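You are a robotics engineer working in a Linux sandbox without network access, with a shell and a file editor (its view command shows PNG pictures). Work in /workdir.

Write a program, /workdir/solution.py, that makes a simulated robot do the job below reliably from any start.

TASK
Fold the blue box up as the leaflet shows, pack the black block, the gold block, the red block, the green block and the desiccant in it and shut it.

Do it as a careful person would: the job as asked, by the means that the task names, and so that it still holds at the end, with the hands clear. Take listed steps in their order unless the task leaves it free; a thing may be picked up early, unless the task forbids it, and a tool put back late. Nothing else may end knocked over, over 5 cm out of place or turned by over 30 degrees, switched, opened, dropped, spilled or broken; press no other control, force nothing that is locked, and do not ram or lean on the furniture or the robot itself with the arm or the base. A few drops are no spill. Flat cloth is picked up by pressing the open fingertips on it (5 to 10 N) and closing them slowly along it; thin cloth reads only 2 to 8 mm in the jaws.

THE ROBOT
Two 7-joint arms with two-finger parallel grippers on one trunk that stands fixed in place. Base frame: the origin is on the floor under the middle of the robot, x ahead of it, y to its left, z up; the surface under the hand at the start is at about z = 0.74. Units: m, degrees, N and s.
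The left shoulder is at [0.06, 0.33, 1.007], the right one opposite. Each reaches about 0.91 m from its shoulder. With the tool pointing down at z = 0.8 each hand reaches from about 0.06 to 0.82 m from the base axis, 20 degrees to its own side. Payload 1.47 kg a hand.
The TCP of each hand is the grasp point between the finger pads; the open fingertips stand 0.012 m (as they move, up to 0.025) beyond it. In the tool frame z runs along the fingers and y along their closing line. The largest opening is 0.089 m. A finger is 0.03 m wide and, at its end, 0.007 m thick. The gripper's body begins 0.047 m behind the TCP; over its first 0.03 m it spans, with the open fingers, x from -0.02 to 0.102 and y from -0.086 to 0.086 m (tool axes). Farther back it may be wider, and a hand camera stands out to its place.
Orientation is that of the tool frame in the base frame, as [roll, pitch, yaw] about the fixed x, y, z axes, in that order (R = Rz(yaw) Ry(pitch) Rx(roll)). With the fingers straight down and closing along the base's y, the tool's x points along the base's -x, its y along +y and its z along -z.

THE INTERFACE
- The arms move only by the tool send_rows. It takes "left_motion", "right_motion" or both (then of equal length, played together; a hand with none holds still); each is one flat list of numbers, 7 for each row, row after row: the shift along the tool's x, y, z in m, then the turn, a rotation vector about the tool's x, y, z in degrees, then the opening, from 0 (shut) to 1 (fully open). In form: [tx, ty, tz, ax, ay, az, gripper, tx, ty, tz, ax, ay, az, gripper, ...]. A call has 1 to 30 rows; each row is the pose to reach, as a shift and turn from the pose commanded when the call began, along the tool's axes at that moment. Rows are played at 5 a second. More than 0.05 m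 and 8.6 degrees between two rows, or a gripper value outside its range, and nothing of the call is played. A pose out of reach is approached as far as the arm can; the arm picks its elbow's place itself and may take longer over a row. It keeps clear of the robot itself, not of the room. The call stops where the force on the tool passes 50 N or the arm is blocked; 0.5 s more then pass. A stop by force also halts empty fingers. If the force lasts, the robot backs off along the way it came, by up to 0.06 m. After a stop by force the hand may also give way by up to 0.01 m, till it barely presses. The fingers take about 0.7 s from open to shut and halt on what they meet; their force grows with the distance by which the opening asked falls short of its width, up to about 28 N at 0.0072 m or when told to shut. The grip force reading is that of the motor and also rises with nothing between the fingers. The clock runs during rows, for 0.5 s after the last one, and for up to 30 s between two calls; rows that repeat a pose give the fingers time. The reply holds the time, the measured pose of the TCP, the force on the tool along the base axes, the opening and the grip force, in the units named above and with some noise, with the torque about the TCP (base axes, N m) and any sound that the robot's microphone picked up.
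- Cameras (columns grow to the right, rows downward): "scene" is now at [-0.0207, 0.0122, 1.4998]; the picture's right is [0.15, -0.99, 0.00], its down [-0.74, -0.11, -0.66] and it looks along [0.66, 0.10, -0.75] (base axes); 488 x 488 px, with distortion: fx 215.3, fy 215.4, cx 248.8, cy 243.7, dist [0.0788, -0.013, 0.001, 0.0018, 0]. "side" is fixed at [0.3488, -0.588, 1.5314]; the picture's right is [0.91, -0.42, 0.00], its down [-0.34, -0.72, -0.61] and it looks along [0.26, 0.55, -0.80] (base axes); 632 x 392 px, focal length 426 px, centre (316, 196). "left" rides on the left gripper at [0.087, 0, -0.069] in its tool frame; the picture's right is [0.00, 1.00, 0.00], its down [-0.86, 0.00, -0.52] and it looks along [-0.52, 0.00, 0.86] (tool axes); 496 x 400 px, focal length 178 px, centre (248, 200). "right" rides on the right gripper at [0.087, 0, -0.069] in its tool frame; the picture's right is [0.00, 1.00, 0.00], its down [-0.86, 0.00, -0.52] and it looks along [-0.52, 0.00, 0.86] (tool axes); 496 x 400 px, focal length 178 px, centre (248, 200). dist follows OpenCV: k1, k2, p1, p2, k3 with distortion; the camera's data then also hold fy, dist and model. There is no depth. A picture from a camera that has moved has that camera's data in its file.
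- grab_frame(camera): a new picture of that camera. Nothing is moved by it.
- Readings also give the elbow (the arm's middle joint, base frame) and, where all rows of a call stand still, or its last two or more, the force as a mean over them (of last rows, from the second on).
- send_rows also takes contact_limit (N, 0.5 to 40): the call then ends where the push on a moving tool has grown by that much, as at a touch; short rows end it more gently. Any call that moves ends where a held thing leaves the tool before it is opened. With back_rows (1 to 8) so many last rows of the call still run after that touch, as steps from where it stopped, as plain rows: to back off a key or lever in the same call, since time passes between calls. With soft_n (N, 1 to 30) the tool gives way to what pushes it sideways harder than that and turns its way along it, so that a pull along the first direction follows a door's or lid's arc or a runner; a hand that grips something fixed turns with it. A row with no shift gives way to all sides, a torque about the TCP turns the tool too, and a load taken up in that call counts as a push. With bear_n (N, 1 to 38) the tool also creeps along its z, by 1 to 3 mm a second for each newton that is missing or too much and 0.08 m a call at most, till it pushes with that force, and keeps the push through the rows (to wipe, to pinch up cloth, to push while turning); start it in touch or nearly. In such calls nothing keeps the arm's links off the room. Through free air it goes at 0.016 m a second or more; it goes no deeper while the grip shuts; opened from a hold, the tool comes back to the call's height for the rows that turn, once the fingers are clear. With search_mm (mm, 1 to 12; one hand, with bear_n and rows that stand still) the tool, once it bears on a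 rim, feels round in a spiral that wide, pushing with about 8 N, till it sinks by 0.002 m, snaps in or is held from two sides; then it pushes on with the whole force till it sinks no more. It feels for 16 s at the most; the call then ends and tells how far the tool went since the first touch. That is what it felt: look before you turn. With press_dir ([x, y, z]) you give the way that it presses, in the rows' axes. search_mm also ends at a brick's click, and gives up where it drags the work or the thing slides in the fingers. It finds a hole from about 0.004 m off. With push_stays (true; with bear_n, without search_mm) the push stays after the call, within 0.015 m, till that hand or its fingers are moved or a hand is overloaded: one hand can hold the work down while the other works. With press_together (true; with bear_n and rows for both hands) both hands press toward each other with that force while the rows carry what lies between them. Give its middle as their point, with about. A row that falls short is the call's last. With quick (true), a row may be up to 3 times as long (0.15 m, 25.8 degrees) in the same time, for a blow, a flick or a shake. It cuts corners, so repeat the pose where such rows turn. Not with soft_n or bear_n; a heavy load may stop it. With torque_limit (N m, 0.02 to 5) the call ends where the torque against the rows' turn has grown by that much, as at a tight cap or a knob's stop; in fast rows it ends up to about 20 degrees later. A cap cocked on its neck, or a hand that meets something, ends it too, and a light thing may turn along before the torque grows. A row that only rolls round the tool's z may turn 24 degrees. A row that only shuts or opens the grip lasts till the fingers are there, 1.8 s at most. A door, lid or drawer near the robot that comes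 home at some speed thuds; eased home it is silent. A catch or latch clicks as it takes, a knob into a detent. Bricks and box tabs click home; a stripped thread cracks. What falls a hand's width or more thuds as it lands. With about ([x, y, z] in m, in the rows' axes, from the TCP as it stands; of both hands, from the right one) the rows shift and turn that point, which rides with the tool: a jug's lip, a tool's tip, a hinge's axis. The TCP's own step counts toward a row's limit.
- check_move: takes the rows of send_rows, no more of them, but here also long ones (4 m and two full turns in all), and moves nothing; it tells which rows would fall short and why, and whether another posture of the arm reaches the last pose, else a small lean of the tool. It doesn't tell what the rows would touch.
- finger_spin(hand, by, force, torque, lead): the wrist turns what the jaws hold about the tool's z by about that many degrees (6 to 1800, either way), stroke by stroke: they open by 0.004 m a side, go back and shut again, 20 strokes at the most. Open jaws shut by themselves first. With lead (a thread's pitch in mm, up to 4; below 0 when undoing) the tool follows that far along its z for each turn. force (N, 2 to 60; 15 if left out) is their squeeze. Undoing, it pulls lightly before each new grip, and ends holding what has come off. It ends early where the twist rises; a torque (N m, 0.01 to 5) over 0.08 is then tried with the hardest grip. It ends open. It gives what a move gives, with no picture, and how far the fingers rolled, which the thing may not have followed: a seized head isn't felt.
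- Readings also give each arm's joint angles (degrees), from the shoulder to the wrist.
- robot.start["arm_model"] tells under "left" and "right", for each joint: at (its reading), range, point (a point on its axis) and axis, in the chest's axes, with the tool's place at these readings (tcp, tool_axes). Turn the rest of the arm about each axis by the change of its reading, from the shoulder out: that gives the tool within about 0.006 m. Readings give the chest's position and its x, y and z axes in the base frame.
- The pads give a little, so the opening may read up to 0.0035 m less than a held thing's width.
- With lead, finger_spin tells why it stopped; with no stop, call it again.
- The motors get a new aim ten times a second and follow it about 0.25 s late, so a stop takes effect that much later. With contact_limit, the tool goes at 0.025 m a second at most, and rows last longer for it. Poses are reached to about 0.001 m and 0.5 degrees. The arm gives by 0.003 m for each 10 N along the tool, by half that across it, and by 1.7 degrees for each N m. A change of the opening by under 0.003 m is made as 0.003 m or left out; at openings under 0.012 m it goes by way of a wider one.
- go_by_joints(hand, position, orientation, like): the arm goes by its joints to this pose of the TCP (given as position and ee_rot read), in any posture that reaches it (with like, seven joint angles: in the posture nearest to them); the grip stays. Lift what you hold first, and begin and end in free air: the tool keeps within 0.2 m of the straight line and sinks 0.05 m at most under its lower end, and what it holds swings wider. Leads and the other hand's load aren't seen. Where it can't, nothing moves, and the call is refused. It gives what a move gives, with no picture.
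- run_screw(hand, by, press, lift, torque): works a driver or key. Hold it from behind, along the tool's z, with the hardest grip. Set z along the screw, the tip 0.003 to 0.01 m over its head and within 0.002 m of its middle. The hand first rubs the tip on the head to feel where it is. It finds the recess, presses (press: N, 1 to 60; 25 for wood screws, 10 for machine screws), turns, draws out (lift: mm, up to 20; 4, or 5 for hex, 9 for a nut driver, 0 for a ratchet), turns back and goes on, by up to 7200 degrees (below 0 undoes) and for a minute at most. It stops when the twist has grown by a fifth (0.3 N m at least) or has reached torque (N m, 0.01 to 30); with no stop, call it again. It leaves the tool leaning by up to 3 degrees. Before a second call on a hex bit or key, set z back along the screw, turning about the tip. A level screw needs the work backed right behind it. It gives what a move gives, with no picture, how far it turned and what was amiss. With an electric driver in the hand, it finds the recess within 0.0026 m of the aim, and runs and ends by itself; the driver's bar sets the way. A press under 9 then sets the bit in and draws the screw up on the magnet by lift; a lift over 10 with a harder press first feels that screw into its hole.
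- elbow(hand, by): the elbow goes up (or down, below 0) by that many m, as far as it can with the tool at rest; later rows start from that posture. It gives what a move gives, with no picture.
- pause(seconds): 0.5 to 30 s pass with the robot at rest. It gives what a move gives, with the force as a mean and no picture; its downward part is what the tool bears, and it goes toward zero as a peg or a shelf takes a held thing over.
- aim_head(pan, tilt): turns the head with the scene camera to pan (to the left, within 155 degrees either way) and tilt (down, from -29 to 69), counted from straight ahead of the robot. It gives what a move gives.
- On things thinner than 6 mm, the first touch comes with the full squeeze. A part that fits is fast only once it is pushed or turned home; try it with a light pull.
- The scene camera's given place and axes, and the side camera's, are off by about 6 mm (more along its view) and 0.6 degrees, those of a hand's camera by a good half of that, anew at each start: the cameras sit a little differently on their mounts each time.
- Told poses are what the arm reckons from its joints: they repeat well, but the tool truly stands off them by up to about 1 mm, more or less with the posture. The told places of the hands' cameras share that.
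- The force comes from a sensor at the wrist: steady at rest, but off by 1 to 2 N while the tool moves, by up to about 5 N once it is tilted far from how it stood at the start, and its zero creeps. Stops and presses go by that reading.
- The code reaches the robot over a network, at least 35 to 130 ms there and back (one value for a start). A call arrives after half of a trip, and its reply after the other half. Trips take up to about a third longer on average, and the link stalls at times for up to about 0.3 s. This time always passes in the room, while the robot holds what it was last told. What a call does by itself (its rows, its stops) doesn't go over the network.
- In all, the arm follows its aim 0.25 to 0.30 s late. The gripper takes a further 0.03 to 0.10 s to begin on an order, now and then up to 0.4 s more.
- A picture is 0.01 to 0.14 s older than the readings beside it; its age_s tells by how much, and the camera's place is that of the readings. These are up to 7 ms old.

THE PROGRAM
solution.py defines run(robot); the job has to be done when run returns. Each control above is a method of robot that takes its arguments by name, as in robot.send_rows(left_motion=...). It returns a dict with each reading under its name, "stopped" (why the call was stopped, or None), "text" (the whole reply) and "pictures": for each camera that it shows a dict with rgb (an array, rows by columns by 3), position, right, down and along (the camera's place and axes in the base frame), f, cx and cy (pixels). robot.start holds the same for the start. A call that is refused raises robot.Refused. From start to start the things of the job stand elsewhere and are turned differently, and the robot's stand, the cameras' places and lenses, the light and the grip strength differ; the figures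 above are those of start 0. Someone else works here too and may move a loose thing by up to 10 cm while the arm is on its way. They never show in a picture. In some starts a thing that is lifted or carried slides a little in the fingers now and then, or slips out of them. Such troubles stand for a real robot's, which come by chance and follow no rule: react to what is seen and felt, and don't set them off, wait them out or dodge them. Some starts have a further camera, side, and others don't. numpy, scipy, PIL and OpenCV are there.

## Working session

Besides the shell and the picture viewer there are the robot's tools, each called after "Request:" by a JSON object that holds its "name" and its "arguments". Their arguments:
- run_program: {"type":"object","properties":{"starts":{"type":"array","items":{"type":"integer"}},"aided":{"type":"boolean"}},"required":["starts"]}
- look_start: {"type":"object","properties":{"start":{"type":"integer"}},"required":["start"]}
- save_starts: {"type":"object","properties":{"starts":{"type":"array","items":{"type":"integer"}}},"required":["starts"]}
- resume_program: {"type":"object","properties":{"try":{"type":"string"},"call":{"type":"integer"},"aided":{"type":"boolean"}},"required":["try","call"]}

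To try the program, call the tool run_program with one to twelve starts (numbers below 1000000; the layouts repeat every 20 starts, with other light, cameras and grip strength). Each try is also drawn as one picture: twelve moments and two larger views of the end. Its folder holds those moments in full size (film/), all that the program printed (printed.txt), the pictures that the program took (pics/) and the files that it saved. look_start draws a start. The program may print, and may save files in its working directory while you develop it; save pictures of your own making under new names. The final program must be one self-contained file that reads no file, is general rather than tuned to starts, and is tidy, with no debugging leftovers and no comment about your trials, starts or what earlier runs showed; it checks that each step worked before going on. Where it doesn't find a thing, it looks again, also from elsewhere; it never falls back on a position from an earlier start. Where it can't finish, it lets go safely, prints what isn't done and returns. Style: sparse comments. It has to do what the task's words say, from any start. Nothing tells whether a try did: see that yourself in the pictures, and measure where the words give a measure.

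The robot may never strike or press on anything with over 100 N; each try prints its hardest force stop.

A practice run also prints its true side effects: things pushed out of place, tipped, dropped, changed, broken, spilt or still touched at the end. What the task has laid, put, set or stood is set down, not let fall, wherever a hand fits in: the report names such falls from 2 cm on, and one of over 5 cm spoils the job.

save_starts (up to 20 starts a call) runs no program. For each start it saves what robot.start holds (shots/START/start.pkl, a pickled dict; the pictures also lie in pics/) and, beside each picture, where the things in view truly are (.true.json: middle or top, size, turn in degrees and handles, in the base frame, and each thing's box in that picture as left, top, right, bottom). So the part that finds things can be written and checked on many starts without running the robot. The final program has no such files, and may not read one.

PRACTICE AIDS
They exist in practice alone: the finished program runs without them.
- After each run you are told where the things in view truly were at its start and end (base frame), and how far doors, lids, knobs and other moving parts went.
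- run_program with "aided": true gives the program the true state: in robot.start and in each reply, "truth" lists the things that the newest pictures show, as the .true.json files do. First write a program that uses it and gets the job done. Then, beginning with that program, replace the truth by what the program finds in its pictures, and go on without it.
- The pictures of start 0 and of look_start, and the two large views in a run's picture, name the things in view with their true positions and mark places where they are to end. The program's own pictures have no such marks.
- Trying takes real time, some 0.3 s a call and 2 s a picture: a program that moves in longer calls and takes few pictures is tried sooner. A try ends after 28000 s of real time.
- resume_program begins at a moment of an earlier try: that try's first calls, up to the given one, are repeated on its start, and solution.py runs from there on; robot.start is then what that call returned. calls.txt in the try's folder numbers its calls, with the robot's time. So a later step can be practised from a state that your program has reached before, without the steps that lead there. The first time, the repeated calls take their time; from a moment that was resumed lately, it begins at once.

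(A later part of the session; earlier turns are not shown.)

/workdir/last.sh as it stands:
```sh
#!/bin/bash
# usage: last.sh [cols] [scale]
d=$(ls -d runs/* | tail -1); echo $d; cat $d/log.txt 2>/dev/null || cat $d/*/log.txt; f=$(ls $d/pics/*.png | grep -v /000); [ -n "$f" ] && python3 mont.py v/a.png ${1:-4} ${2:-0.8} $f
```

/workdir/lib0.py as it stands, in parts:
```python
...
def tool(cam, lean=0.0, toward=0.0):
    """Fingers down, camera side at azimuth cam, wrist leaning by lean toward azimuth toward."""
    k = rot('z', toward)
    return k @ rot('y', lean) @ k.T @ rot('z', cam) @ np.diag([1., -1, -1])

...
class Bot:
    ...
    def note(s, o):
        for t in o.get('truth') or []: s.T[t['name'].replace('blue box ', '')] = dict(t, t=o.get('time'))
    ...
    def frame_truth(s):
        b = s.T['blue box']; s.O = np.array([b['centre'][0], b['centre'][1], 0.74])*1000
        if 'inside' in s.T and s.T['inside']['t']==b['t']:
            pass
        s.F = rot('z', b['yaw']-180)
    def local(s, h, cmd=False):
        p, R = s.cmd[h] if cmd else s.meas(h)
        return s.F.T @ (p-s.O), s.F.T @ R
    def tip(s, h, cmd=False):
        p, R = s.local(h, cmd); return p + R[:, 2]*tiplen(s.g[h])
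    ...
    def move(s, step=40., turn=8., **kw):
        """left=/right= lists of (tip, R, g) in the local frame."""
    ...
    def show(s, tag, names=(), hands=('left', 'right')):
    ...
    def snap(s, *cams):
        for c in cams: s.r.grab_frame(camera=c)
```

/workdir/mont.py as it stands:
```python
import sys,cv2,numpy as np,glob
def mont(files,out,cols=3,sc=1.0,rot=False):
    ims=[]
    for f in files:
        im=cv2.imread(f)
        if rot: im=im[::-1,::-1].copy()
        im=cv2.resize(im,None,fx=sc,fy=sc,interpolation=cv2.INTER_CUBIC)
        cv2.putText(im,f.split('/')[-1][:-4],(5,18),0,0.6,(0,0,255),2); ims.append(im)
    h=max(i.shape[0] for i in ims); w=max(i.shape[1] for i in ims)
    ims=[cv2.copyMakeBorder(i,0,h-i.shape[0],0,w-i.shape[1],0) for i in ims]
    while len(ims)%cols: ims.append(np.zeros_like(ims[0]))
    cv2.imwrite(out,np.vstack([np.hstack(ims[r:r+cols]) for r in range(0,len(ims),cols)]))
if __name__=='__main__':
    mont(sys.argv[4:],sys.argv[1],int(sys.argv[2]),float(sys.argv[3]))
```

```bash
cd /workdir; ./last.sh
```

```text
runs/014_start10
   0.0 start      l[-65.9 157.5 295.2] F[0.0 0.0 0.0] w88.8 r[5.1 -195.9 278.6] F[0.0 0.0 0.0] w88.8  | box [0.0 0.0 1.0] 169.0 0 
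  12.8 over M[0.06 0.03 0.01] [ -46.1    6.7 -134.8    4.1] 0 r[-90.5 -0.2 5.4] F[0.2 -0.4 0.0] w88.8  | box [0.0 0.0 1.0] 169.0 0 
  14.1 press M[-0.1   0.11  0.04] [ -46.     3.  -135.1    0.2] 0 r[-90.6 -0.1 1.6] F[-0.2 -3.4 8.9] w89.2  | box [0.0 0.0 1.0] 169.0 0 
  15.4 close M[0.04 0.06 0.07] [ -51.     3.2 -129.8    0.5] 3 r[-90.4 1.1 1.7] F[-0.6 -1.0 6.7] w78.9  | box [-0.2 1.0 1.0] 169.0 0 
  16.4 press M[-0.01  0.11  0.12] [ -50.5    3.  -130.9    0.2] 6 r[-90.7 0.8 0.9] F[-0.7 -4.4 14.2] w80.5  | box [-0.2 1.0 1.0] 169.0 0 
  17.4 squeeze M[-0.1   0.18  0.05] [ -54.7    3.1 -129.     0.4] 13 r[-91.8 1.6 0.9] F[-3.5 -4.7 18.9] w74.3  | box [1.0 0.2 1.0] 169.0 0 
  18.4 th12 M[ 0.01 -0.57  0.02] [ -56.8    2.9 -126.5    7.5] 14 r[-91.7 3.0 4.4] F[-3.7 -3.5 16.1] w69.9 Nside=9 | box [1.8 1.4 1.0] 169.0 0 
  19.6 th27 M[ 0.02 -0.46 -0.12] [ -58.3    3.4 -123.4   18.2] 11 r[-91.0 3.0 10.3] F[-3.9 -2.3 13.6] w66.7 Nside=22 | box [2.8 1.6 1.0] 169.0 0 
  20.6 rel M[-0.06 -0.15  0.  ] [ -48.2    0.5 -136.2    6.7] 1 r[-92.2 0.9 3.2] F[0.3 1.1 2.8] w88.3 Nside=4 | box [4.1 -0.2 1.0] 168.0 0 
  21.6 down M[-0.08  0.3  -0.01] [-4.900e+01  2.300e+00 -1.387e+02 -1.000e-01] 4 r[-93.8 1.1 0.4] F[-3.0 -1.1 9.4] w89.7 Nside=4 | box [4.1 -0.2 1.0] 168.0 0 
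  22.6 squeeze M[-0.29  0.3  -0.11] [ -56.2    2.7 -130.8    0.3] 9 r[-93.5 2.2 0.5] F[-4.7 -2.7 18.6] w74.7 Nside=4 | box [1.8 1.4 1.0] 169.0 0 
  24.2 th15 M[-0.08 -0.45 -0.03] [ -58.     2.9 -126.7    6.3] 11 r[-92.4 2.5 3.9] F[-3.3 -2.3 14.7] w68.8 Nside=11 | box [1.8 1.4 1.0] 169.0 0 
  25.9 th30 M[-0.02 -0.43 -0.04] [ -58.6    3.1 -122.2   16.6] 9 r[-90.5 3.2 9.4] F[-2.9 0.9 11.0] w65.1 Nside=24 | box [4.7 1.9 1.0] 168.0 0 
  27.5 th40 M[ 0.01 -0.22 -0.05] [ -60.     1.7 -118.9   22.2] 6 r[-89.6 2.6 11.5] F[-3.5 0.6 7.6] w62.3 Nside=30 | box [5.9 1.1 1.0] 169.0 0 
   !! 28.7 ['stopped in row 2 (right hand): the held thing left the tool; the commanded pose is now the measured one']
  28.7 th50 M[-0.09 -0.03  0.03] [ -59.9   -1.3 -112.5   24.3] 0 r[-86.3 -0.2 11.3] F[-0.6 0.6 1.8] w58.4 Nside=12 | box [11.2 0.1 1.0] 169.0 0 
  29.7 th60 M[0.03 0.03 0.  ] [ -59.3    1.  -104.8   30.1] 0 r[-82.1 0.2 15.4] F[-0.6 0.9 1.7] w54.1 Nside=12 | box [12.2 0.3 1.0] 169.0 0 
  30.7 th70 M[-0.03 -0.02  0.  ] [-59.5   1.5 -97.4  33. ] 0 r[-78.4 -0.4 17.3] F[-0.1 -0.3 2.7] w49.2 Nside=12 | box [11.2 0.1 1.0] 169.0 0 
  32.2 rel M[-0.04 -0.02  0.02] [ -52.6    3.2 -135.1   23.1] 1 r[-93.9 0.1 13.0] F[0.4 0.9 2.1] w84.9 Nside=12 | box [16.3 0.1 1.0] 168.0 0 
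  35.8 wait M[-0.05 -0.05  0.01] [ -52.8    3.2 -135.3   23.1] 0 r[-94.1 0.1 13.0] F[0.6 0.8 2.4] w84.9 Nside=12 | box [16.3 0.1 1.0] 168.0 0 
   !! 39.0 ["right hand out of reach, approached as far as the arm can: row 6 (row 6: the arm would meet the robot's body; short by 0.005 m and 5.0 degrees)"]
   !! 39.8 ["right hand out of reach, approached as far as the arm can: row 1 (row 1: the arm would meet the robot's body; short by 0.006 m and 7.0 degrees)"]
  39.8 grip M[ 0.07 -0.04  0.08] [-113.4   37.9 -134.7   18.6] 0 r[-124.5 -1.5 28.7] F[0.0 -0.5 -0.2] w28.8 Nside=12 | box [0.0 0.0 1.0] 168.0 0 
   !! 41.2 ["right hand out of reach, approached as far as the arm can: row 1 (row 1: the arm would meet the robot's body; short by 0.007 m and 7.0 degrees)"]
```

```bash
cd /workdir; python3 mont.py v/a.png 2 1.6 $(ls runs/013*/pics/*.png runs/014*/pics/*.png | grep -v /000)
```

```text
(no output)
```

View /workdir/v/a.png

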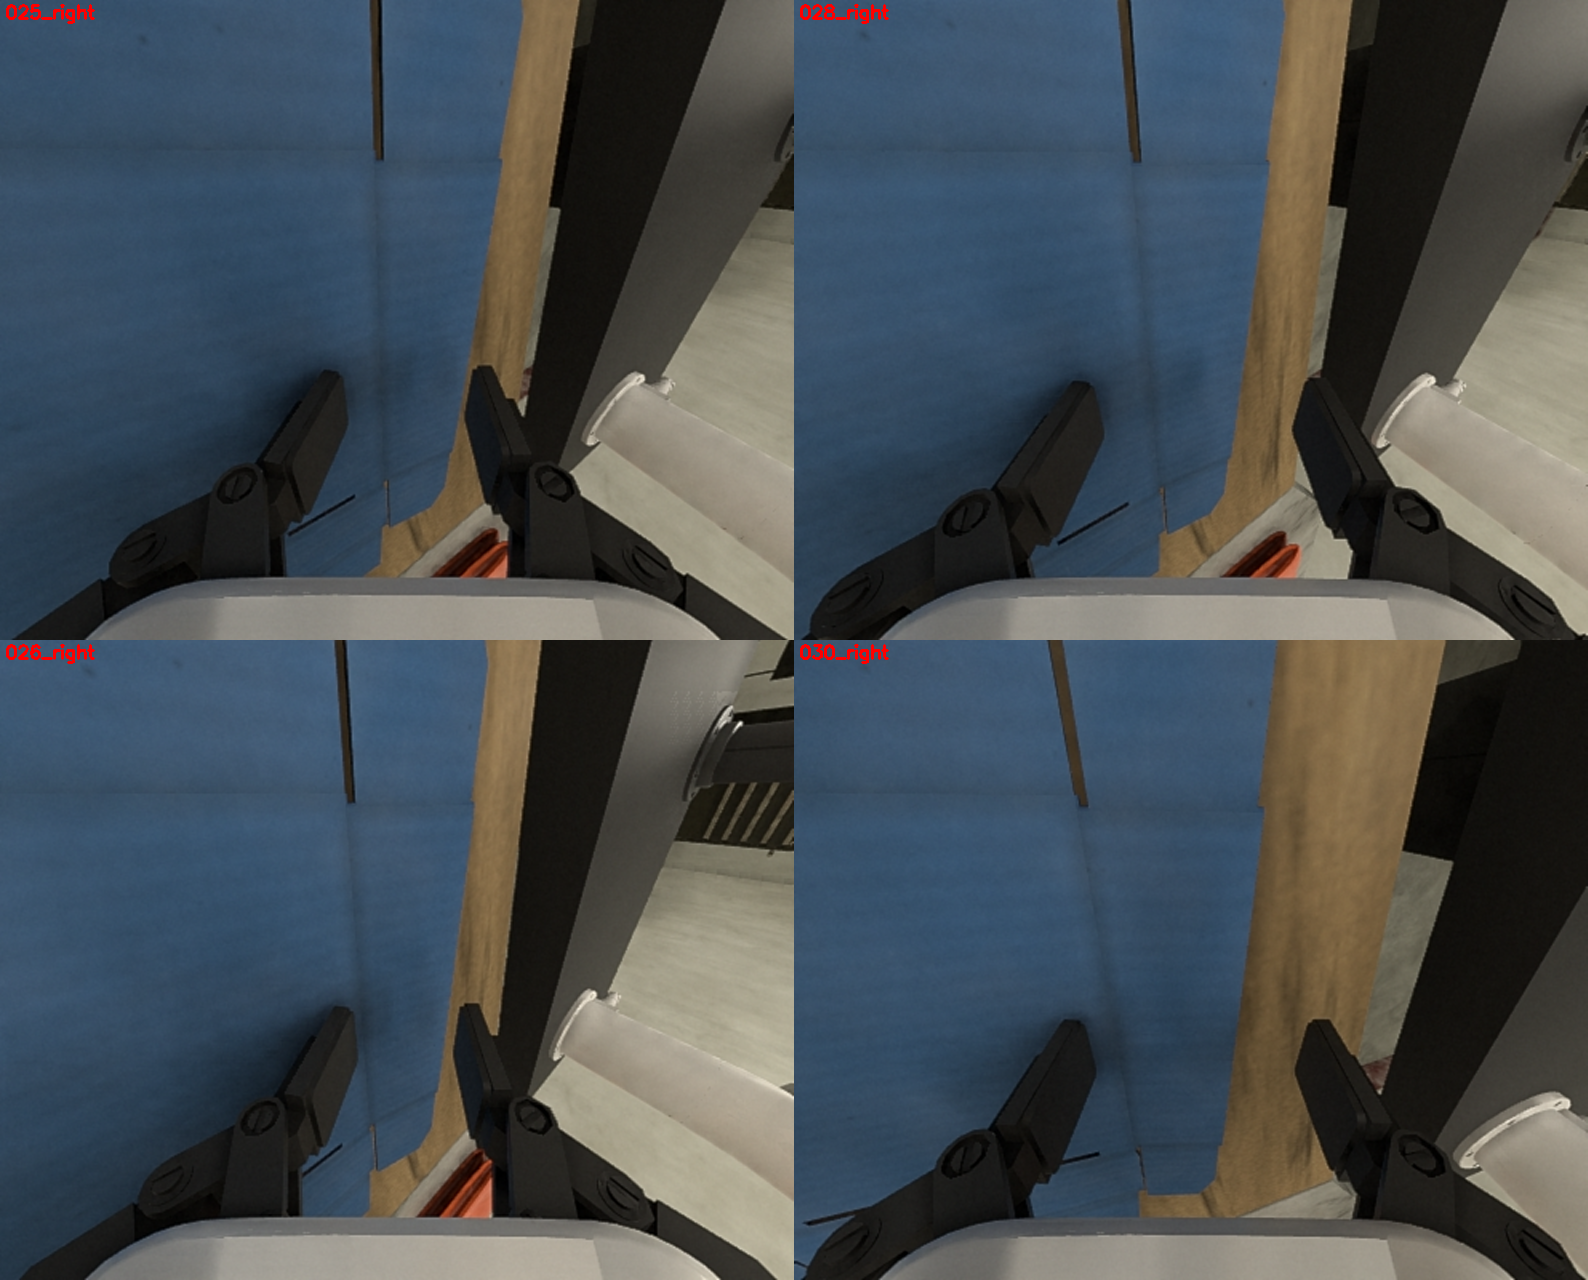

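```bash
cd /workdir; cat > st.py <<'EOF'

def run(robot):
    B = Bot(robot); B.frame_truth(); B.show('start')
    B.move(left=((0, 100, 150), tool(180), 0), right=((-100, -150, 150), tool(180), 1))
    B.move(right=((-100, -150, 100), tool(90)), left=((0, 100, 100), tool(270)))
    B.move(right=((-100, -150, 100), tool(0)), left=((0, 100, 100), tool(0)))
    B.move(left=((20, 25, 12), tool(0, 35, 80)), right=((-95, -20, 25), tool(-90, 4, 180))); B.show('over')
    B.move(left=[(None,)]*8, bear_n=25, push_stays=True, press_dir=list(B.cmd['left'][1].T@[0,0,-1.])); B.show('press')
    B.frame_truth()
    V = 0
    def P(u, z, g=1, lean=4):
        R = tool(-90, lean, 180)
        return np.array((u, V, z))-R[:, 1]*44.4*g*np.sign(-R[0, 1]), R, g
    def pad():
        p, R = B.local('right'); return B.tip('right')+R[:, 1]*44.4*B.g['right']*np.sign(-R[0, 1])
    def sh(t): B.show(t+str(np.round(pad(), 1)), hands=['right'])
    def wait(t=1): B.o = robot.pause(seconds=t); B.note(B.o)
    def A(th, c, l=0, dz=0, g=1, lean=4):
        a = np.radians(th)
        return P(-81.5-(48-c)*np.cos(a)+l*np.sin(a), 48*np.sin(a)-dz+0.4*(l*np.cos(a)-c*np.sin(a)), g, lean)
    B.move(right=P(-136, 20)); B.move(right=P(-136, 5))
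    B.move(right=P(-136, -0.5), step=3); sh('table')
    B.move(right=P(-129, -0.5), step=3); sh('in')
    B.move(right=P(-119, -0.5), step=3); sh('in')
    for th in (5, 10, 15, 20, 25, 30, 35):
        B.move(right=[A(th, 11, min(4, th/4))]*3, step=3); sh('th%d' % th)
    B.move(right=P(-138, 26), step=10); sh('rel')
    B.move(right=P(-138, 2), step=10); sh('down')
    for th, g, lean in ((15, 1, 4), (30, 1, 4), (40, .8, 4), (50, .6, 4), (60, .4, 4), (70, .35, 0), (80, .35, 0), (90, .35, -5)):
        B.move(right=[A(th, 8*min(1, max(0, (80-th)/40)), 4, 12, g, lean)]*3, step=4); wait(); sh('th%d' % th)
    for to in (90, 90, 105, 115, 125):
        B.move(right=[A(t, 0, 4, 12, .35, min(0, 85-t)) for t in np.linspace(70, to, 5)]); wait(); sh('at%d' % to)
        for t in (to-8, to-16, to-24):
            B.move(right=A(t, 0, 2, 12, .35, min(0, 85-t))); wait(); sh('back')
        B.move(right=A(to-45, 0, 0, 12, .45, 0)); sh('rel'); wait(10); sh('wait')
    B.show('end')
    B.snap('right', 'left', 'scene', 'side')
EOF
cat lib0.py st.py > solution.py
```

```text
(no output)
```

Request:
{"name": "run_program", "arguments": {"starts": [10], "aided": true}}

```text
start 10: the program ran to its end; ended at 169 s after 89 calls; force stops 1, the hardest at 50 N; side effects: sb box is still touched; picture: runs/015_start10/film.png
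truly, at the start (base frame, m): blue box middle [0.46, 0.015, 0.741], turned 169.0 degrees; black block middle [0.695, 0.24, 0.758], turned -84.0 degrees; blue box inside top [0.46, 0.013, 0.743], turned 169.0 degrees; gold block middle [0.617, 0.202, 0.758], turned 144.0 degrees; red block middle [0.639, -0.275, 0.758], turned 136.0 degrees; green block middle [0.642, -0.09, 0.758], turned -64.0 degrees; desiccant middle [0.627, 0.078, 0.754], turned 75.0 degrees; blue box lid middle [0.419, -0.199, 0.741], turned to 0.0 degrees (shut 90.0, open 0.0); blue box back wall middle [0.439, -0.094, 0.741], turned to -0.0 degrees (shut 90.0, open 0.0); blue box left lid wing middle [0.513, -0.22, 0.741], turned to 0.0 degrees (shut 90.0, open 0.0); blue box right lid wing middle [0.324, -0.184, 0.741], turned to 0.0 degrees (shut 90.0, open 0.0); blue box right front ear middle [0.377, 0.145, 0.741], turned to -0.0 degrees (shut 90.0, open 0.0); blue box inner wall middle [0.492, 0.178, 0.741], turned to 0.0 degrees (shut 90.0, open 0.0); blue box wall top middle [0.487, 0.151, 0.741], turned to -0.0 degrees (shut 90.0, open 0.0); blue box lid flap middle [0.4, -0.298, 0.741], turned to 0.0 degrees (shut 90.0, open 0.0); blue box front wall middle [0.481, 0.124, 0.741], turned to -0.0 degrees (shut 90.0, open 0.0)
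truly, at the end (base frame, m): blue box middle [0.479, 0.011, 0.741], turned 171.0 degrees; black block middle [0.695, 0.24, 0.758], turned -84.0 degrees; blue box inside top [0.478, 0.01, 0.743], turned 171.0 degrees; gold block middle [0.617, 0.202, 0.758], turned 144.0 degrees; red block middle [0.639, -0.275, 0.758], turned 136.0 degrees; green block middle [0.642, -0.09, 0.758], turned -64.0 degrees; desiccant middle [0.637, 0.078, 0.754], turned 72.0 degrees; blue box right side middle [0.387, 0.027, 0.763], turned to 62.0 degrees (shut 90.0, open 0.0); blue box front wall middle [0.497, 0.121, 0.742], turned to 0.1 degrees (shut 90.0, open 0.0); blue box left side middle [0.583, -0.006, 0.742], turned to 0.4 degrees (shut 90.0, open 0.0); blue box wall top middle [0.502, 0.149, 0.742], turned to -0.0 degrees (shut 90.0, open 0.0); blue box left front ear middle [0.602, 0.105, 0.742], turned to 0.2 degrees (shut 90.0, open 0.0); blue box right back ear middle [0.369, -0.083, 0.763], turned to 0.1 degrees (shut 90.0, open 0.0); blue box right front ear middle [0.405, 0.138, 0.763], turned to 0.0 degrees (shut 90.0, open 0.0); blue box inner wall middle [0.506, 0.176, 0.742], turned to -0.0 degrees (shut 90.0, open 0.0); blue box back wall middle [0.461, -0.098, 0.741], turned to 0.0 degrees (shut 90.0, open 0.0)
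truly, parts that move: blue box lid turns from 90 (shut) to 0 (open) degrees: 0 at the start, 0 to 0 on the way, 0 at the end; blue box back wall turns from 90 (shut) to 0 (open) degrees: -0 at the start, -0 to 0.1 on the way, 0 at the end; blue box left lid wing turns from 90 (shut) to 0 (open) degrees: 0 at the start, 0 to 0 on the way, 0 at the end; blue box right lid wing turns from 90 (shut) to 0 (open) degrees: 0 at the start, 0 to 0 on the way, 0 at the end; blue box right front ear turns from 90 (shut) to 0 (open) degrees: -0 at the start, -0 to -0 on the way, 0 at the end; blue box inner wall turns from 90 (shut) to 0 (open) degrees: 0 at the start, 0 to 0 on the way, -0 at the end; blue box wall top turns from 90 (shut) to 0 (open) degrees: -0 at the start, -0 to -0 on the way, -0 at the end; blue box lid flap turns from 90 (shut) to 0 (open) degrees: 0 at the start, 0 to 0 on the way, 0 at the end
```

```bash
cd /workdir; ./last.sh | sed 's/ r\[[^]]*\]//'
```

```text
runs/015_start10
   0.0 start      l[-65.9 157.5 295.2] F[0.0 0.0 0.0] w88.8 F[0.0 0.0 0.0] w88.8  | box [0.0 0.0 1.0] 169.0 0 
  10.8 over       l[20.3 24.3 11.6] F[0.0 0.3 0.4] F[0.2 0.2 -0.2] w88.8  | box [0.0 0.0 1.0] 169.0 0 
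  13.0 press      l[22.0 24.5 4.5] F[-9.2 3.1 25.2] F[0.4 0.2 -0.2] w88.8  | box [2.2 -0.6 1.0] 169.0 0 
  15.6 table[-1.363e+02  1.000e-01  8.000e-01] F[0.0 0.8 2.1] w88.8  | box [0.0 0.0 1.0] 169.0 0 
  16.8 in[-129.6   -0.7    0.5] F[-1.2 -0.1 2.2] w88.8  | box [0.0 0.0 1.0] 169.0 0 
  18.2 in[-125.7   -0.2    0.6] F[-10.1 -2.1 6.0] w89.2  | box [3.1 -0.4 1.0] 169.0 0 
  19.6 th5[-124.1   -1.3    2.3] F[-7.6 -0.9 0.2] w89.2 Nside=2 | box [5.1 -0.0 1.0] 169.0 0 
  21.0 th10[-123.6   -1.2    5.9] F[-7.7 -0.4 -1.4] w89.2 Nside=6 | box [5.1 -0.0 1.0] 169.0 0 
  22.6 th15[-122.6   -1.9    8.8] F[-8.3 -0.5 -2.2] w89.2 Nside=10 | box [6.1 0.2 1.0] 169.0 0 
  24.0 th20[-121.7   -2.2   12.1] F[-9.0 -1.0 -2.6] w89.2 Nside=14 | box [6.3 -0.8 1.0] 170.0 0 
  25.4 th25[-120.3   -2.4   15.8] F[-8.7 -1.3 -2.4] w89.2 Nside=18 | box [6.3 -0.8 1.0] 170.0 0 
  26.8 th30[-118.4   -2.3   19.9] F[-9.1 -3.0 -0.9] w89.2 Nside=22 | box [6.3 -0.8 1.0] 170.0 0 
  28.2 th35[-116.5   -2.1   23.6] F[-9.1 -1.6 -0.5] w89.2 Nside=27 | box [6.3 -0.8 1.0] 170.0 0 
  29.4 rel[-138.2   -0.2   25.8] F[0.2 -0.2 -0.1] w88.8 Nside=8 | box [6.3 -0.8 1.0] 170.0 0 
  30.6 down[-138.3   -0.6    1.8] F[0.2 0.2 -0.1] w88.8 Nside=8 | box [6.3 -0.8 1.0] 170.0 0 
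  34.2 th15[-1.223e+02 -1.000e-01  1.400e+00] F[-4.3 0.7 1.1] w88.8 Nside=8 | box [6.3 -0.8 1.0] 170.0 0 
  37.4 th30[-1.201e+02 -1.000e-01  1.030e+01] F[-7.6 -0.6 -0.4] w89.2 Nside=18 | box [6.3 -0.8 1.0] 170.0 0 
  40.3 th40[-115.    -1.1   15.7] F[-7.7 0.3 -1.5] w72.0 Nside=26 | box [9.2 -0.2 1.0] 170.0 0 
  43.3 th50[-110.5   -0.9   22.5] F[-7.1 -0.5 -0.5] w55.2 Nside=35 | box [9.2 -0.2 1.0] 170.0 0 
  46.3 th60[-105.9   -0.6   28.3] F[-8.2 -2.0 2.0] w37.3 Nside=44 | box [9.2 -0.2 1.0] 170.0 0 
  49.3 th70[-99.8  -0.2  34.1] F[-8.5 -2.4 5.3] w32.4 Nside=54 | box [10.2 -0.1 1.0] 170.0 0 
  52.4 th80[-88.9   1.1  36.6] F[-5.0 -0.1 3.1] w31.5 Nside=70 | box [10.2 -0.1 1.0] 170.0 0 
  55.6 th90[-79.9   1.3  36.9] F[-3.1 0.3 2.7] w31.3 Nside=82 | box [10.2 -0.1 1.0] 170.0 0 
  58.8 at90[-79.6  -0.1  36.1] F[-3.1 1.0 1.6] w31.3 Nside=83 | box [10.2 -0.1 1.0] 170.0 0 
  61.1 back[-87.1  -0.5  35.2] F[-2.1 -1.4 -1.4] w31.3 Nside=73 | box [10.2 -0.1 1.0] 170.0 0 
  63.5 back[-93.3  -0.2  34.2] F[-1.0 1.2 -0.4] w30.8 Nside=64 | box [10.2 -0.1 1.0] 170.0 0 
  65.9 back[-99.6  -0.7  31.8] F[-0.2 0.6 -0.3] w30.8 Nside=56 | box [10.2 -0.1 1.0] 170.0 0 
  67.2 rel[-115.3   -0.5   21.4] F[0.4 -0.1 -0.1] w39.6 Nside=46 | box [9.2 -0.2 1.0] 170.0 0 
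  77.8 wait[-115.6   -0.6   21.5] F[0.4 -0.3 0.0] w39.6 Nside=46 | box [9.2 -0.2 1.0] 170.0 0 
  81.2 at90[-78.1   0.3  37.1] F[-3.0 -0.2 2.1] w31.5 Nside=84 | box [9.2 -0.2 1.0] 170.0 0 
  83.5 back[-86.9  -0.4  34.7] F[-1.4 0.4 0.1] w31.3 Nside=73 | box [9.2 -0.2 1.0] 170.0 0 
  86.0 back[-93.   -0.7  33.7] F[-1.1 -0.5 -0.9] w31.3 Nside=65 | box [9.2 -0.2 1.0] 170.0 0 
  88.5 back[-99.7  -0.4  31.8] F[-0.2 0.2 0.3] w30.8 Nside=56 | box [9.2 -0.2 1.0] 170.0 0 
  89.9 rel[-115.9   -0.9   21.9] F[-0.1 -0.1 -0.1] w40.0 Nside=47 | box [9.2 -0.2 1.0] 170.0 0 
 100.5 wait[-115.8   -0.9   21.9] F[0.0 -0.1 -0.2] w40.0 Nside=47 | box [9.2 -0.2 1.0] 170.0 0 
 104.2 at105[-65.9   0.6  35.3] F[-2.6 0.7 2.4] w31.5 Nside=103 | box [9.2 -0.2 1.0] 170.0 0 
 106.6 back[-74.7  -0.2  34.9] F[-1.6 0.6 -0.2] w31.3 Nside=91 | box [9.2 -0.2 1.0] 170.0 0 
 109.0 back[-80.7  -0.9  35.3] F[-1.6 0.2 0.4] w31.3 Nside=82 | box [9.2 -0.2 1.0] 170.0 0 
 111.3 back[-87.6  -0.3  34.9] F[-0.6 -0.7 -0.3] w31.3 Nside=72 | box [9.2 -0.2 1.0] 170.0 0 
 112.7 rel[-105.9   -1.2   29.5] F[0.2 -0.1 -0.2] w40.0 Nside=56 | box [9.2 -0.2 1.0] 170.0 0 
 123.2 wait[-105.9   -1.2   29.5] F[0.0 -0.1 -0.4] w40.0 Nside=56 | box [9.2 -0.2 1.0] 170.0 0 
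 126.8 at115[-61.4   0.6  33.6] F[-9.5 -4.7 8.4] w31.5 Nside=111 | box [9.2 -0.2 1.0] 170.0 0 
 129.2 back[-66.6  -0.2  34.1] F[-1.9 1.7 1.1] w31.5 Nside=104 | box [9.2 -0.2 1.0] 170.0 0 
 131.5 back[-72.4  -0.9  34.3] F[-1.0 -0.7 -0.1] w31.3 Nside=94 | box [9.2 -0.2 1.0] 170.0 0 
 133.9 back[-79.2  -0.4  35.7] F[-1.0 0.5 0.4] w31.3 Nside=84 | box [9.2 -0.2 1.0] 170.0 0 
 135.2 rel[-97.8  -0.5  32.9] F[0.4 0.1 -0.3] w40.5 Nside=62 | box [9.2 -0.2 1.0] 170.0 0 
 145.8 wait[-97.8  -0.5  32.9] F[0.4 -0.2 -0.3] w40.5 Nside=62 | box [9.2 -0.2 1.0] 170.0 0 
   !! 148.2 ['stops so far: 1, the hardest at 50 N', 'stopped in row 8 (right hand): the force on the tool passed its limit at 50 N (the readings are from after the stop) (hand on the other arm); the commanded pose is now the measured one']
 149.7 at125[-60.6   3.4  37.3] F[-1.4 -0.1 1.3] w31.5 Nside=105 | box [16.1 1.1 1.0] 170.0 0 
   !! 150.5 ['stops so far: 1, the hardest at 50 N']
 152.1 back[-58.8   2.1  34.5] F[-5.4 0.1 8.6] w32.0 Nside=107 | box [16.1 1.1 1.0] 170.0 0 
   !! 153.0 ['stops so far: 1, the hardest at 50 N']
 154.6 back[-65.   -1.2  33.6] F[-1.5 0.1 0.5] w31.5 Nside=99 | box [17.1 1.3 1.0] 171.0 0 
   !! 155.4 ['stops so far: 1, the hardest at 50 N']
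 156.9 back[-71.2  -0.9  35.6] F[-1.1 -0.7 0.0] w31.5 Nside=88 | box [17.3 0.3 1.0] 171.0 0 
   !! 158.1 ['stops so far: 1, the hardest at 50 N']
 158.1 rel[-90.3  -0.7  36.3] F[-0.2 -0.0 0.1] w40.5 Nside=62 | box [17.3 0.3 1.0] 171.0 0 
 168.7 wait[-90.4  -0.7  36.2] F[-0.0 0.1 -0.2] w40.5 Nside=62 | box [17.3 0.3 1.0] 171.0 0 
 168.7 end        l[32.5 28.2 6.2] F[0.7 0.3 4.4] F[-0.0 0.1 -0.2] w40.5 Nside=62 | box [17.3 0.3 1.0] 171.0 0 
```

```bash
cd /workdir && ls && cat lib0.py && cat st.py && cat last.sh && cat mont.py && cat rect.py
```

```text
last.sh
lib0.py
mont.py
pics
rect.py
runs
shots
solution.py
st.py
start0
v
import numpy as np, cv2
from scipy.spatial.transform import Rotation as Rot

_log = open('log.txt', 'w')
def print(*a): _log.write(' '.join(str(x) for x in a)+'\n'); _log.flush()

def rot(axis, deg):
    return Rot.from_euler(axis, deg, degrees=True).as_matrix()

def tool(cam, lean=0.0, toward=0.0):
    """Fingers down, camera side at azimuth cam, wrist leaning by lean toward azimuth toward."""
    k = rot('z', toward)
    return k @ rot('y', lean) @ k.T @ rot('z', cam) @ np.diag([1., -1, -1])

def tiplen(g):
    return np.sqrt(52.5**2-(44.4*g-9.7)**2)-27.4

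class Bot:
    def __init__(s, robot):
        s.r = robot; s.o = robot.start; s.cmd = {}; s.g = {}
        s.O = np.zeros(3); s.F = np.eye(3); s.T = {}
        for h in ('left', 'right'):
            s.sync(h); s.g[h] = min(1, s.o[h+'_width']/0.0887)
        s.note(s.o)
    def note(s, o):
        for t in o.get('truth') or []: s.T[t['name'].replace('blue box ', '')] = dict(t, t=o.get('time'))
    def meas(s, h):
        return np.array(s.o[h+'_position'])*1000, Rot.from_euler('xyz', s.o[h+'_ee_rot'], degrees=True).as_matrix()
    def sync(s, h): s.cmd[h] = s.meas(h)
    def frame_truth(s):
        b = s.T['blue box']; s.O = np.array([b['centre'][0], b['centre'][1], 0.74])*1000
        if 'inside' in s.T and s.T['inside']['t']==b['t']:
            pass
        s.F = rot('z', b['yaw']-180)
    def local(s, h, cmd=False):
        p, R = s.cmd[h] if cmd else s.meas(h)
        return s.F.T @ (p-s.O), s.F.T @ R
    def tip(s, h, cmd=False):
        p, R = s.local(h, cmd); return p + R[:, 2]*tiplen(s.g[h])
    def force(s, h): return s.F.T @ np.array(s.o[h+'_ft_force'])
    def move(s, step=40., turn=8., **kw):
        """left=/right= lists of (tip, R, g) in the local frame."""
        ways = {h: kw.pop(h) for h in ('left', 'right') if h in kw}
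        W = {}
        for h, w in ways.items():
            if isinstance(w, tuple): w = [w]
            p, R = s.local(h, True); cur = (p+R[:, 2]*tiplen(s.g[h]), R, s.g[h]); W[h] = [cur]
            for q in w:
                q = tuple(q)+(None,)*(3-len(q))
                cur = tuple(c if a is None else a for a, c in zip(q, cur)); cur = (np.array(cur[0], float),)+cur[1:]
                W[h].append(cur)
        m = max(len(w) for w in W.values())
        for w in W.values(): w += [w[-1]]*(m-len(w))
        seq = {h: [] for h in W}
        for i in range(1, m):
            n = 1
            for w in W.values():
                a, b = w[i-1], w[i]
                n = max(n, np.linalg.norm(b[0]-a[0])/step, np.degrees(Rot.from_matrix(a[1].T@b[1]).magnitude())/turn, abs(b[2]-a[2])/0.25)
            n = int(np.ceil(n-1e-6))
            for h, w in W.items():
                a, b = w[i-1], w[i]; rv = Rot.from_matrix(a[1].T@b[1]).as_rotvec()
                for k in range(1, n+1):
                    t = k/n; R = a[1] @ Rot.from_rotvec(rv*t).as_matrix(); g = a[2]+(b[2]-a[2])*t
                    p = a[0]+(b[0]-a[0])*t - R[:, 2]*tiplen(g)
                    seq[h].append((s.O+s.F@p, s.F@R, g))
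        N = len(next(iter(seq.values())))
        for i in range(0, N, 20):
            args = {}
            for h in seq:
                p0, R0 = s.cmd[h]; rows = []
                for p, R, g in seq[h][i:i+20]:
                    rows += [*(R0.T@(p-p0)/1000), *Rot.from_matrix(R0.T@R).as_rotvec(degrees=True), np.clip(g, 0, 1)]
                args[h+'_motion'] = [float(x) for x in rows]
            s.o = s.r.send_rows(**args, **kw); s.note(s.o)
            odd = [l for l in s.o['text'].split('\n') if not l.startswith(('time', 'left_', 'right_', 'chest', 'head', 'left joints', 'right joints'))]
            if odd: print('   !!', s.o['time'], [l[:60] if 'as much as was asked' in l else l for l in odd])
            for h in seq:
                old = s.cmd[h]
                p, R, g = seq[h][min(i+19, N-1)]; s.cmd[h] = (p, R); s.g[h] = g
                if s.o['stopped'] and "row's line" in s.o['stopped']:
                    k = i+int(s.o['stopped'].split()[3])-1; a = old if k == i else seq[h][k-1]; b = seq[h][k]
                    d = b[0]-a[0]; t = (s.meas(h)[0]-a[0])@d/max(d@d, 1e-9)
                    s.cmd[h] = (a[0]+d*t, b[1]); s.g[h] = b[2]
                elif s.o['stopped'] or kw.get('bear_n') or kw.get('soft_n') or any('reach' in l or 'short' in l for l in odd): s.sync(h)
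            if s.o['stopped']: return False
        return True
    def show(s, tag, names=(), hands=('left', 'right')):
        f = lambda a: '['+' '.join('%.1f' % x for x in a)+']'
        t = '%6.1f %-10s' % (s.o['time'], tag)
        for h in hands:
            t += ' %s%s F%s' % (h[0], f(s.tip(h)), f(s.force(h))) + (' w%.1f' % (s.o[h+'_width']*1000) if s.o[h+'_width'] > 0.0005 else '')
        if names is None: print(t); return
        A = {n.replace('right ', 'N').replace('left ', 'F').replace(' ',''): v['now'] for n, v in s.T.items() if 'now' in v and v['t'] == s.o['time']}
        b = s.T.get('blue box')
        if b: print(t, ' '.join('%s=%.0f' % a for a in sorted(A.items()) if abs(a[1]) > 0.5), '| box', f(s.F.T@(np.array(b['centre'])*1000-s.O)), b['yaw'], b.get('tilt'), '' if b['t'] == s.o['time'] else '(old)')
    def snap(s, *cams):
        for c in cams: s.r.grab_frame(camera=c)

def run(robot):
    B = Bot(robot); B.frame_truth(); B.show('start')
    B.move(left=((0, 100, 150), tool(180), 0), right=((-100, -150, 150), tool(180), 1))
    B.move(right=((-100, -150, 100), tool(90)), left=((0, 100, 100), tool(270)))
    B.move(right=((-100, -150, 100), tool(0)), left=((0, 100, 100), tool(0)))
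    B.move(left=((20, 25, 12), tool(0, 35, 80)), right=((-95, -20, 25), tool(-90, 4, 180))); B.show('over')
    B.move(left=[(None,)]*8, bear_n=25, push_stays=True, press_dir=list(B.cmd['left'][1].T@[0,0,-1.])); B.show('press')
    B.frame_truth()
    V = 0
    def P(u, z, g=1, lean=4):
        R = tool(-90, lean, 180)
        return np.array((u, V, z))-R[:, 1]*44.4*g*np.sign(-R[0, 1]), R, g
    def pad():
        p, R = B.local('right'); return B.tip('right')+R[:, 1]*44.4*B.g['right']*np.sign(-R[0, 1])
    def sh(t): B.show(t+str(np.round(pad(), 1)), hands=['right'])
    def wait(t=1): B.o = robot.pause(seconds=t); B.note(B.o)
    def A(th, c, l=0, dz=0, g=1, lean=4):
        a = np.radians(th)
        return P(-81.5-(48-c)*np.cos(a)+l*np.sin(a), 48*np.sin(a)-dz+0.4*(l*np.cos(a)-c*np.sin(a)), g, lean)
    B.move(right=P(-136, 20)); B.move(right=P(-136, 5))
    B.move(right=P(-136, -0.5), step=3); sh('table')
    B.move(right=P(-129, -0.5), step=3); sh('in')
    B.move(right=P(-119, -0.5), step=3); sh('in')
    for th in (5, 10, 15, 20, 25, 30, 35):
        B.move(right=[A(th, 11, min(4, th/4))]*3, step=3); sh('th%d' % th)
    B.move(right=P(-138, 26), step=10); sh('rel')
    B.move(right=P(-138, 2), step=10); sh('down')
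    for th, g, lean in ((15, 1, 4), (30, 1, 4), (40, .8, 4), (50, .6, 4), (60, .4, 4), (70, .35, 0), (80, .35, 0), (90, .35, -5)):
        B.move(right=[A(th, 8*min(1, max(0, (80-th)/40)), 4, 12, g, lean)]*3, step=4); wait(); sh('th%d' % th)
    for to in (90, 90, 105, 115, 125):
        B.move(right=[A(t, 0, 4, 12, .35, min(0, 85-t)) for t in np.linspace(70, to, 5)]); wait(); sh('at%d' % to)
        for t in (to-8, to-16, to-24):
            B.move(right=A(t, 0, 2, 12, .35, min(0, 85-t))); wait(); sh('back')
        B.move(right=A(to-45, 0, 0, 12, .45, 0)); sh('rel'); wait(10); sh('wait')
    B.show('end')
    B.snap('right', 'left', 'scene', 'side')
#!/bin/bash
# usage: last.sh [cols] [scale]
d=$(ls -d runs/* | tail -1); echo $d; cat $d/log.txt 2>/dev/null || cat $d/*/log.txt; f=$(ls $d/pics/*.png | grep -v /000); [ -n "$f" ] && python3 mont.py v/a.png ${1:-4} ${2:-0.8} $f
import sys,cv2,numpy as np,glob
def mont(files,out,cols=3,sc=1.0,rot=False):
    ims=[]
    for f in files:
        im=cv2.imread(f)
        if rot: im=im[::-1,::-1].copy()
        im=cv2.resize(im,None,fx=sc,fy=sc,interpolation=cv2.INTER_CUBIC)
        cv2.putText(im,f.split('/')[-1][:-4],(5,18),0,0.6,(0,0,255),2); ims.append(im)
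    h=max(i.shape[0] for i in ims); w=max(i.shape[1] for i in ims)
    ims=[cv2.copyMakeBorder(i,0,h-i.shape[0],0,w-i.shape[1],0) for i in ims]
    while len(ims)%cols: ims.append(np.zeros_like(ims[0]))
    cv2.imwrite(out,np.vstack([np.hstack(ims[r:r+cols]) for r in range(0,len(ims),cols)]))
if __name__=='__main__':
    mont(sys.argv[4:],sys.argv[1],int(sys.argv[2]),float(sys.argv[3]))
import json,cv2,numpy as np,glob
def load(f):
    c=json.load(open(f[:-4]+'.json')); c['rgb']=cv2.imread(f)[:,:,::-1].copy(); return c
def proj(c,P):
    d=P-np.array(c['position']); x=d@np.array(c['right']); y=d@np.array(c['down']); z=d@np.array(c['along'])
    x=x/z;y=y/z
    if 'dist' in c:
        k1,k2,p1,p2,k3=c['dist']; r=x*x+y*y; s=1+k1*r+k2*r*r+k3*r**3
        x,y=x*s+2*p1*x*y+p2*(r+2*x*x),y*s+p1*(r+2*y*y)+2*p2*x*y
    return np.stack([c['cx']+c['f']*x,c['cy']+c.get('fy',c['f'])*y],-1)
def rect(c,o,yaw,ur,vr,z,s):
    a=np.radians(yaw); U=np.array([np.cos(a),np.sin(a),0]);V=np.array([-np.sin(a),np.cos(a),0])
    v,u=np.meshgrid(np.arange(vr[0],vr[1],1/s),np.arange(ur[0],ur[1],1/s))
    P=np.array([o[0],o[1],z])+(u[...,None]*U+v[...,None]*V)/1000
    q=proj(c,P).astype(np.float32)-0.5
    im=cv2.remap(c['rgb'],q[...,0],q[...,1],cv2.INTER_CUBIC)[:,:,::-1].copy()
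    for k in range(-400,400,20):
        x=int((k-vr[0])*s);y=int((k-ur[0])*s)
        if 0<=x<im.shape[1]: cv2.putText(im,str(k),(x-12,12),0,0.35,(0,255,255),1)
        if 0<=y<im.shape[0]: cv2.putText(im,str(k),(0,y+4),0,0.35,(0,255,255),1)
        for j in range(-400,400,20):
            yy=int((j-ur[0])*s)
            if 0<=x<im.shape[1] and 0<=yy<im.shape[0]: cv2.circle(im,(x,yy),1,(0,255,255),-1)
    return im
if __name__=='__main__':
    a=rect(load('runs/003_start3/pics/006_left.png'),(0.4105,0.049),-23,(-145,110),(-100,215),0.743,3)
    b=rect(load('runs/003_start3/pics/008_left.png'),(0.4105,0.049),-23,(-145,110),(-350,-35),0.743,3)
    cv2.imwrite('v/a.png',np.hstack([b,a]))
```

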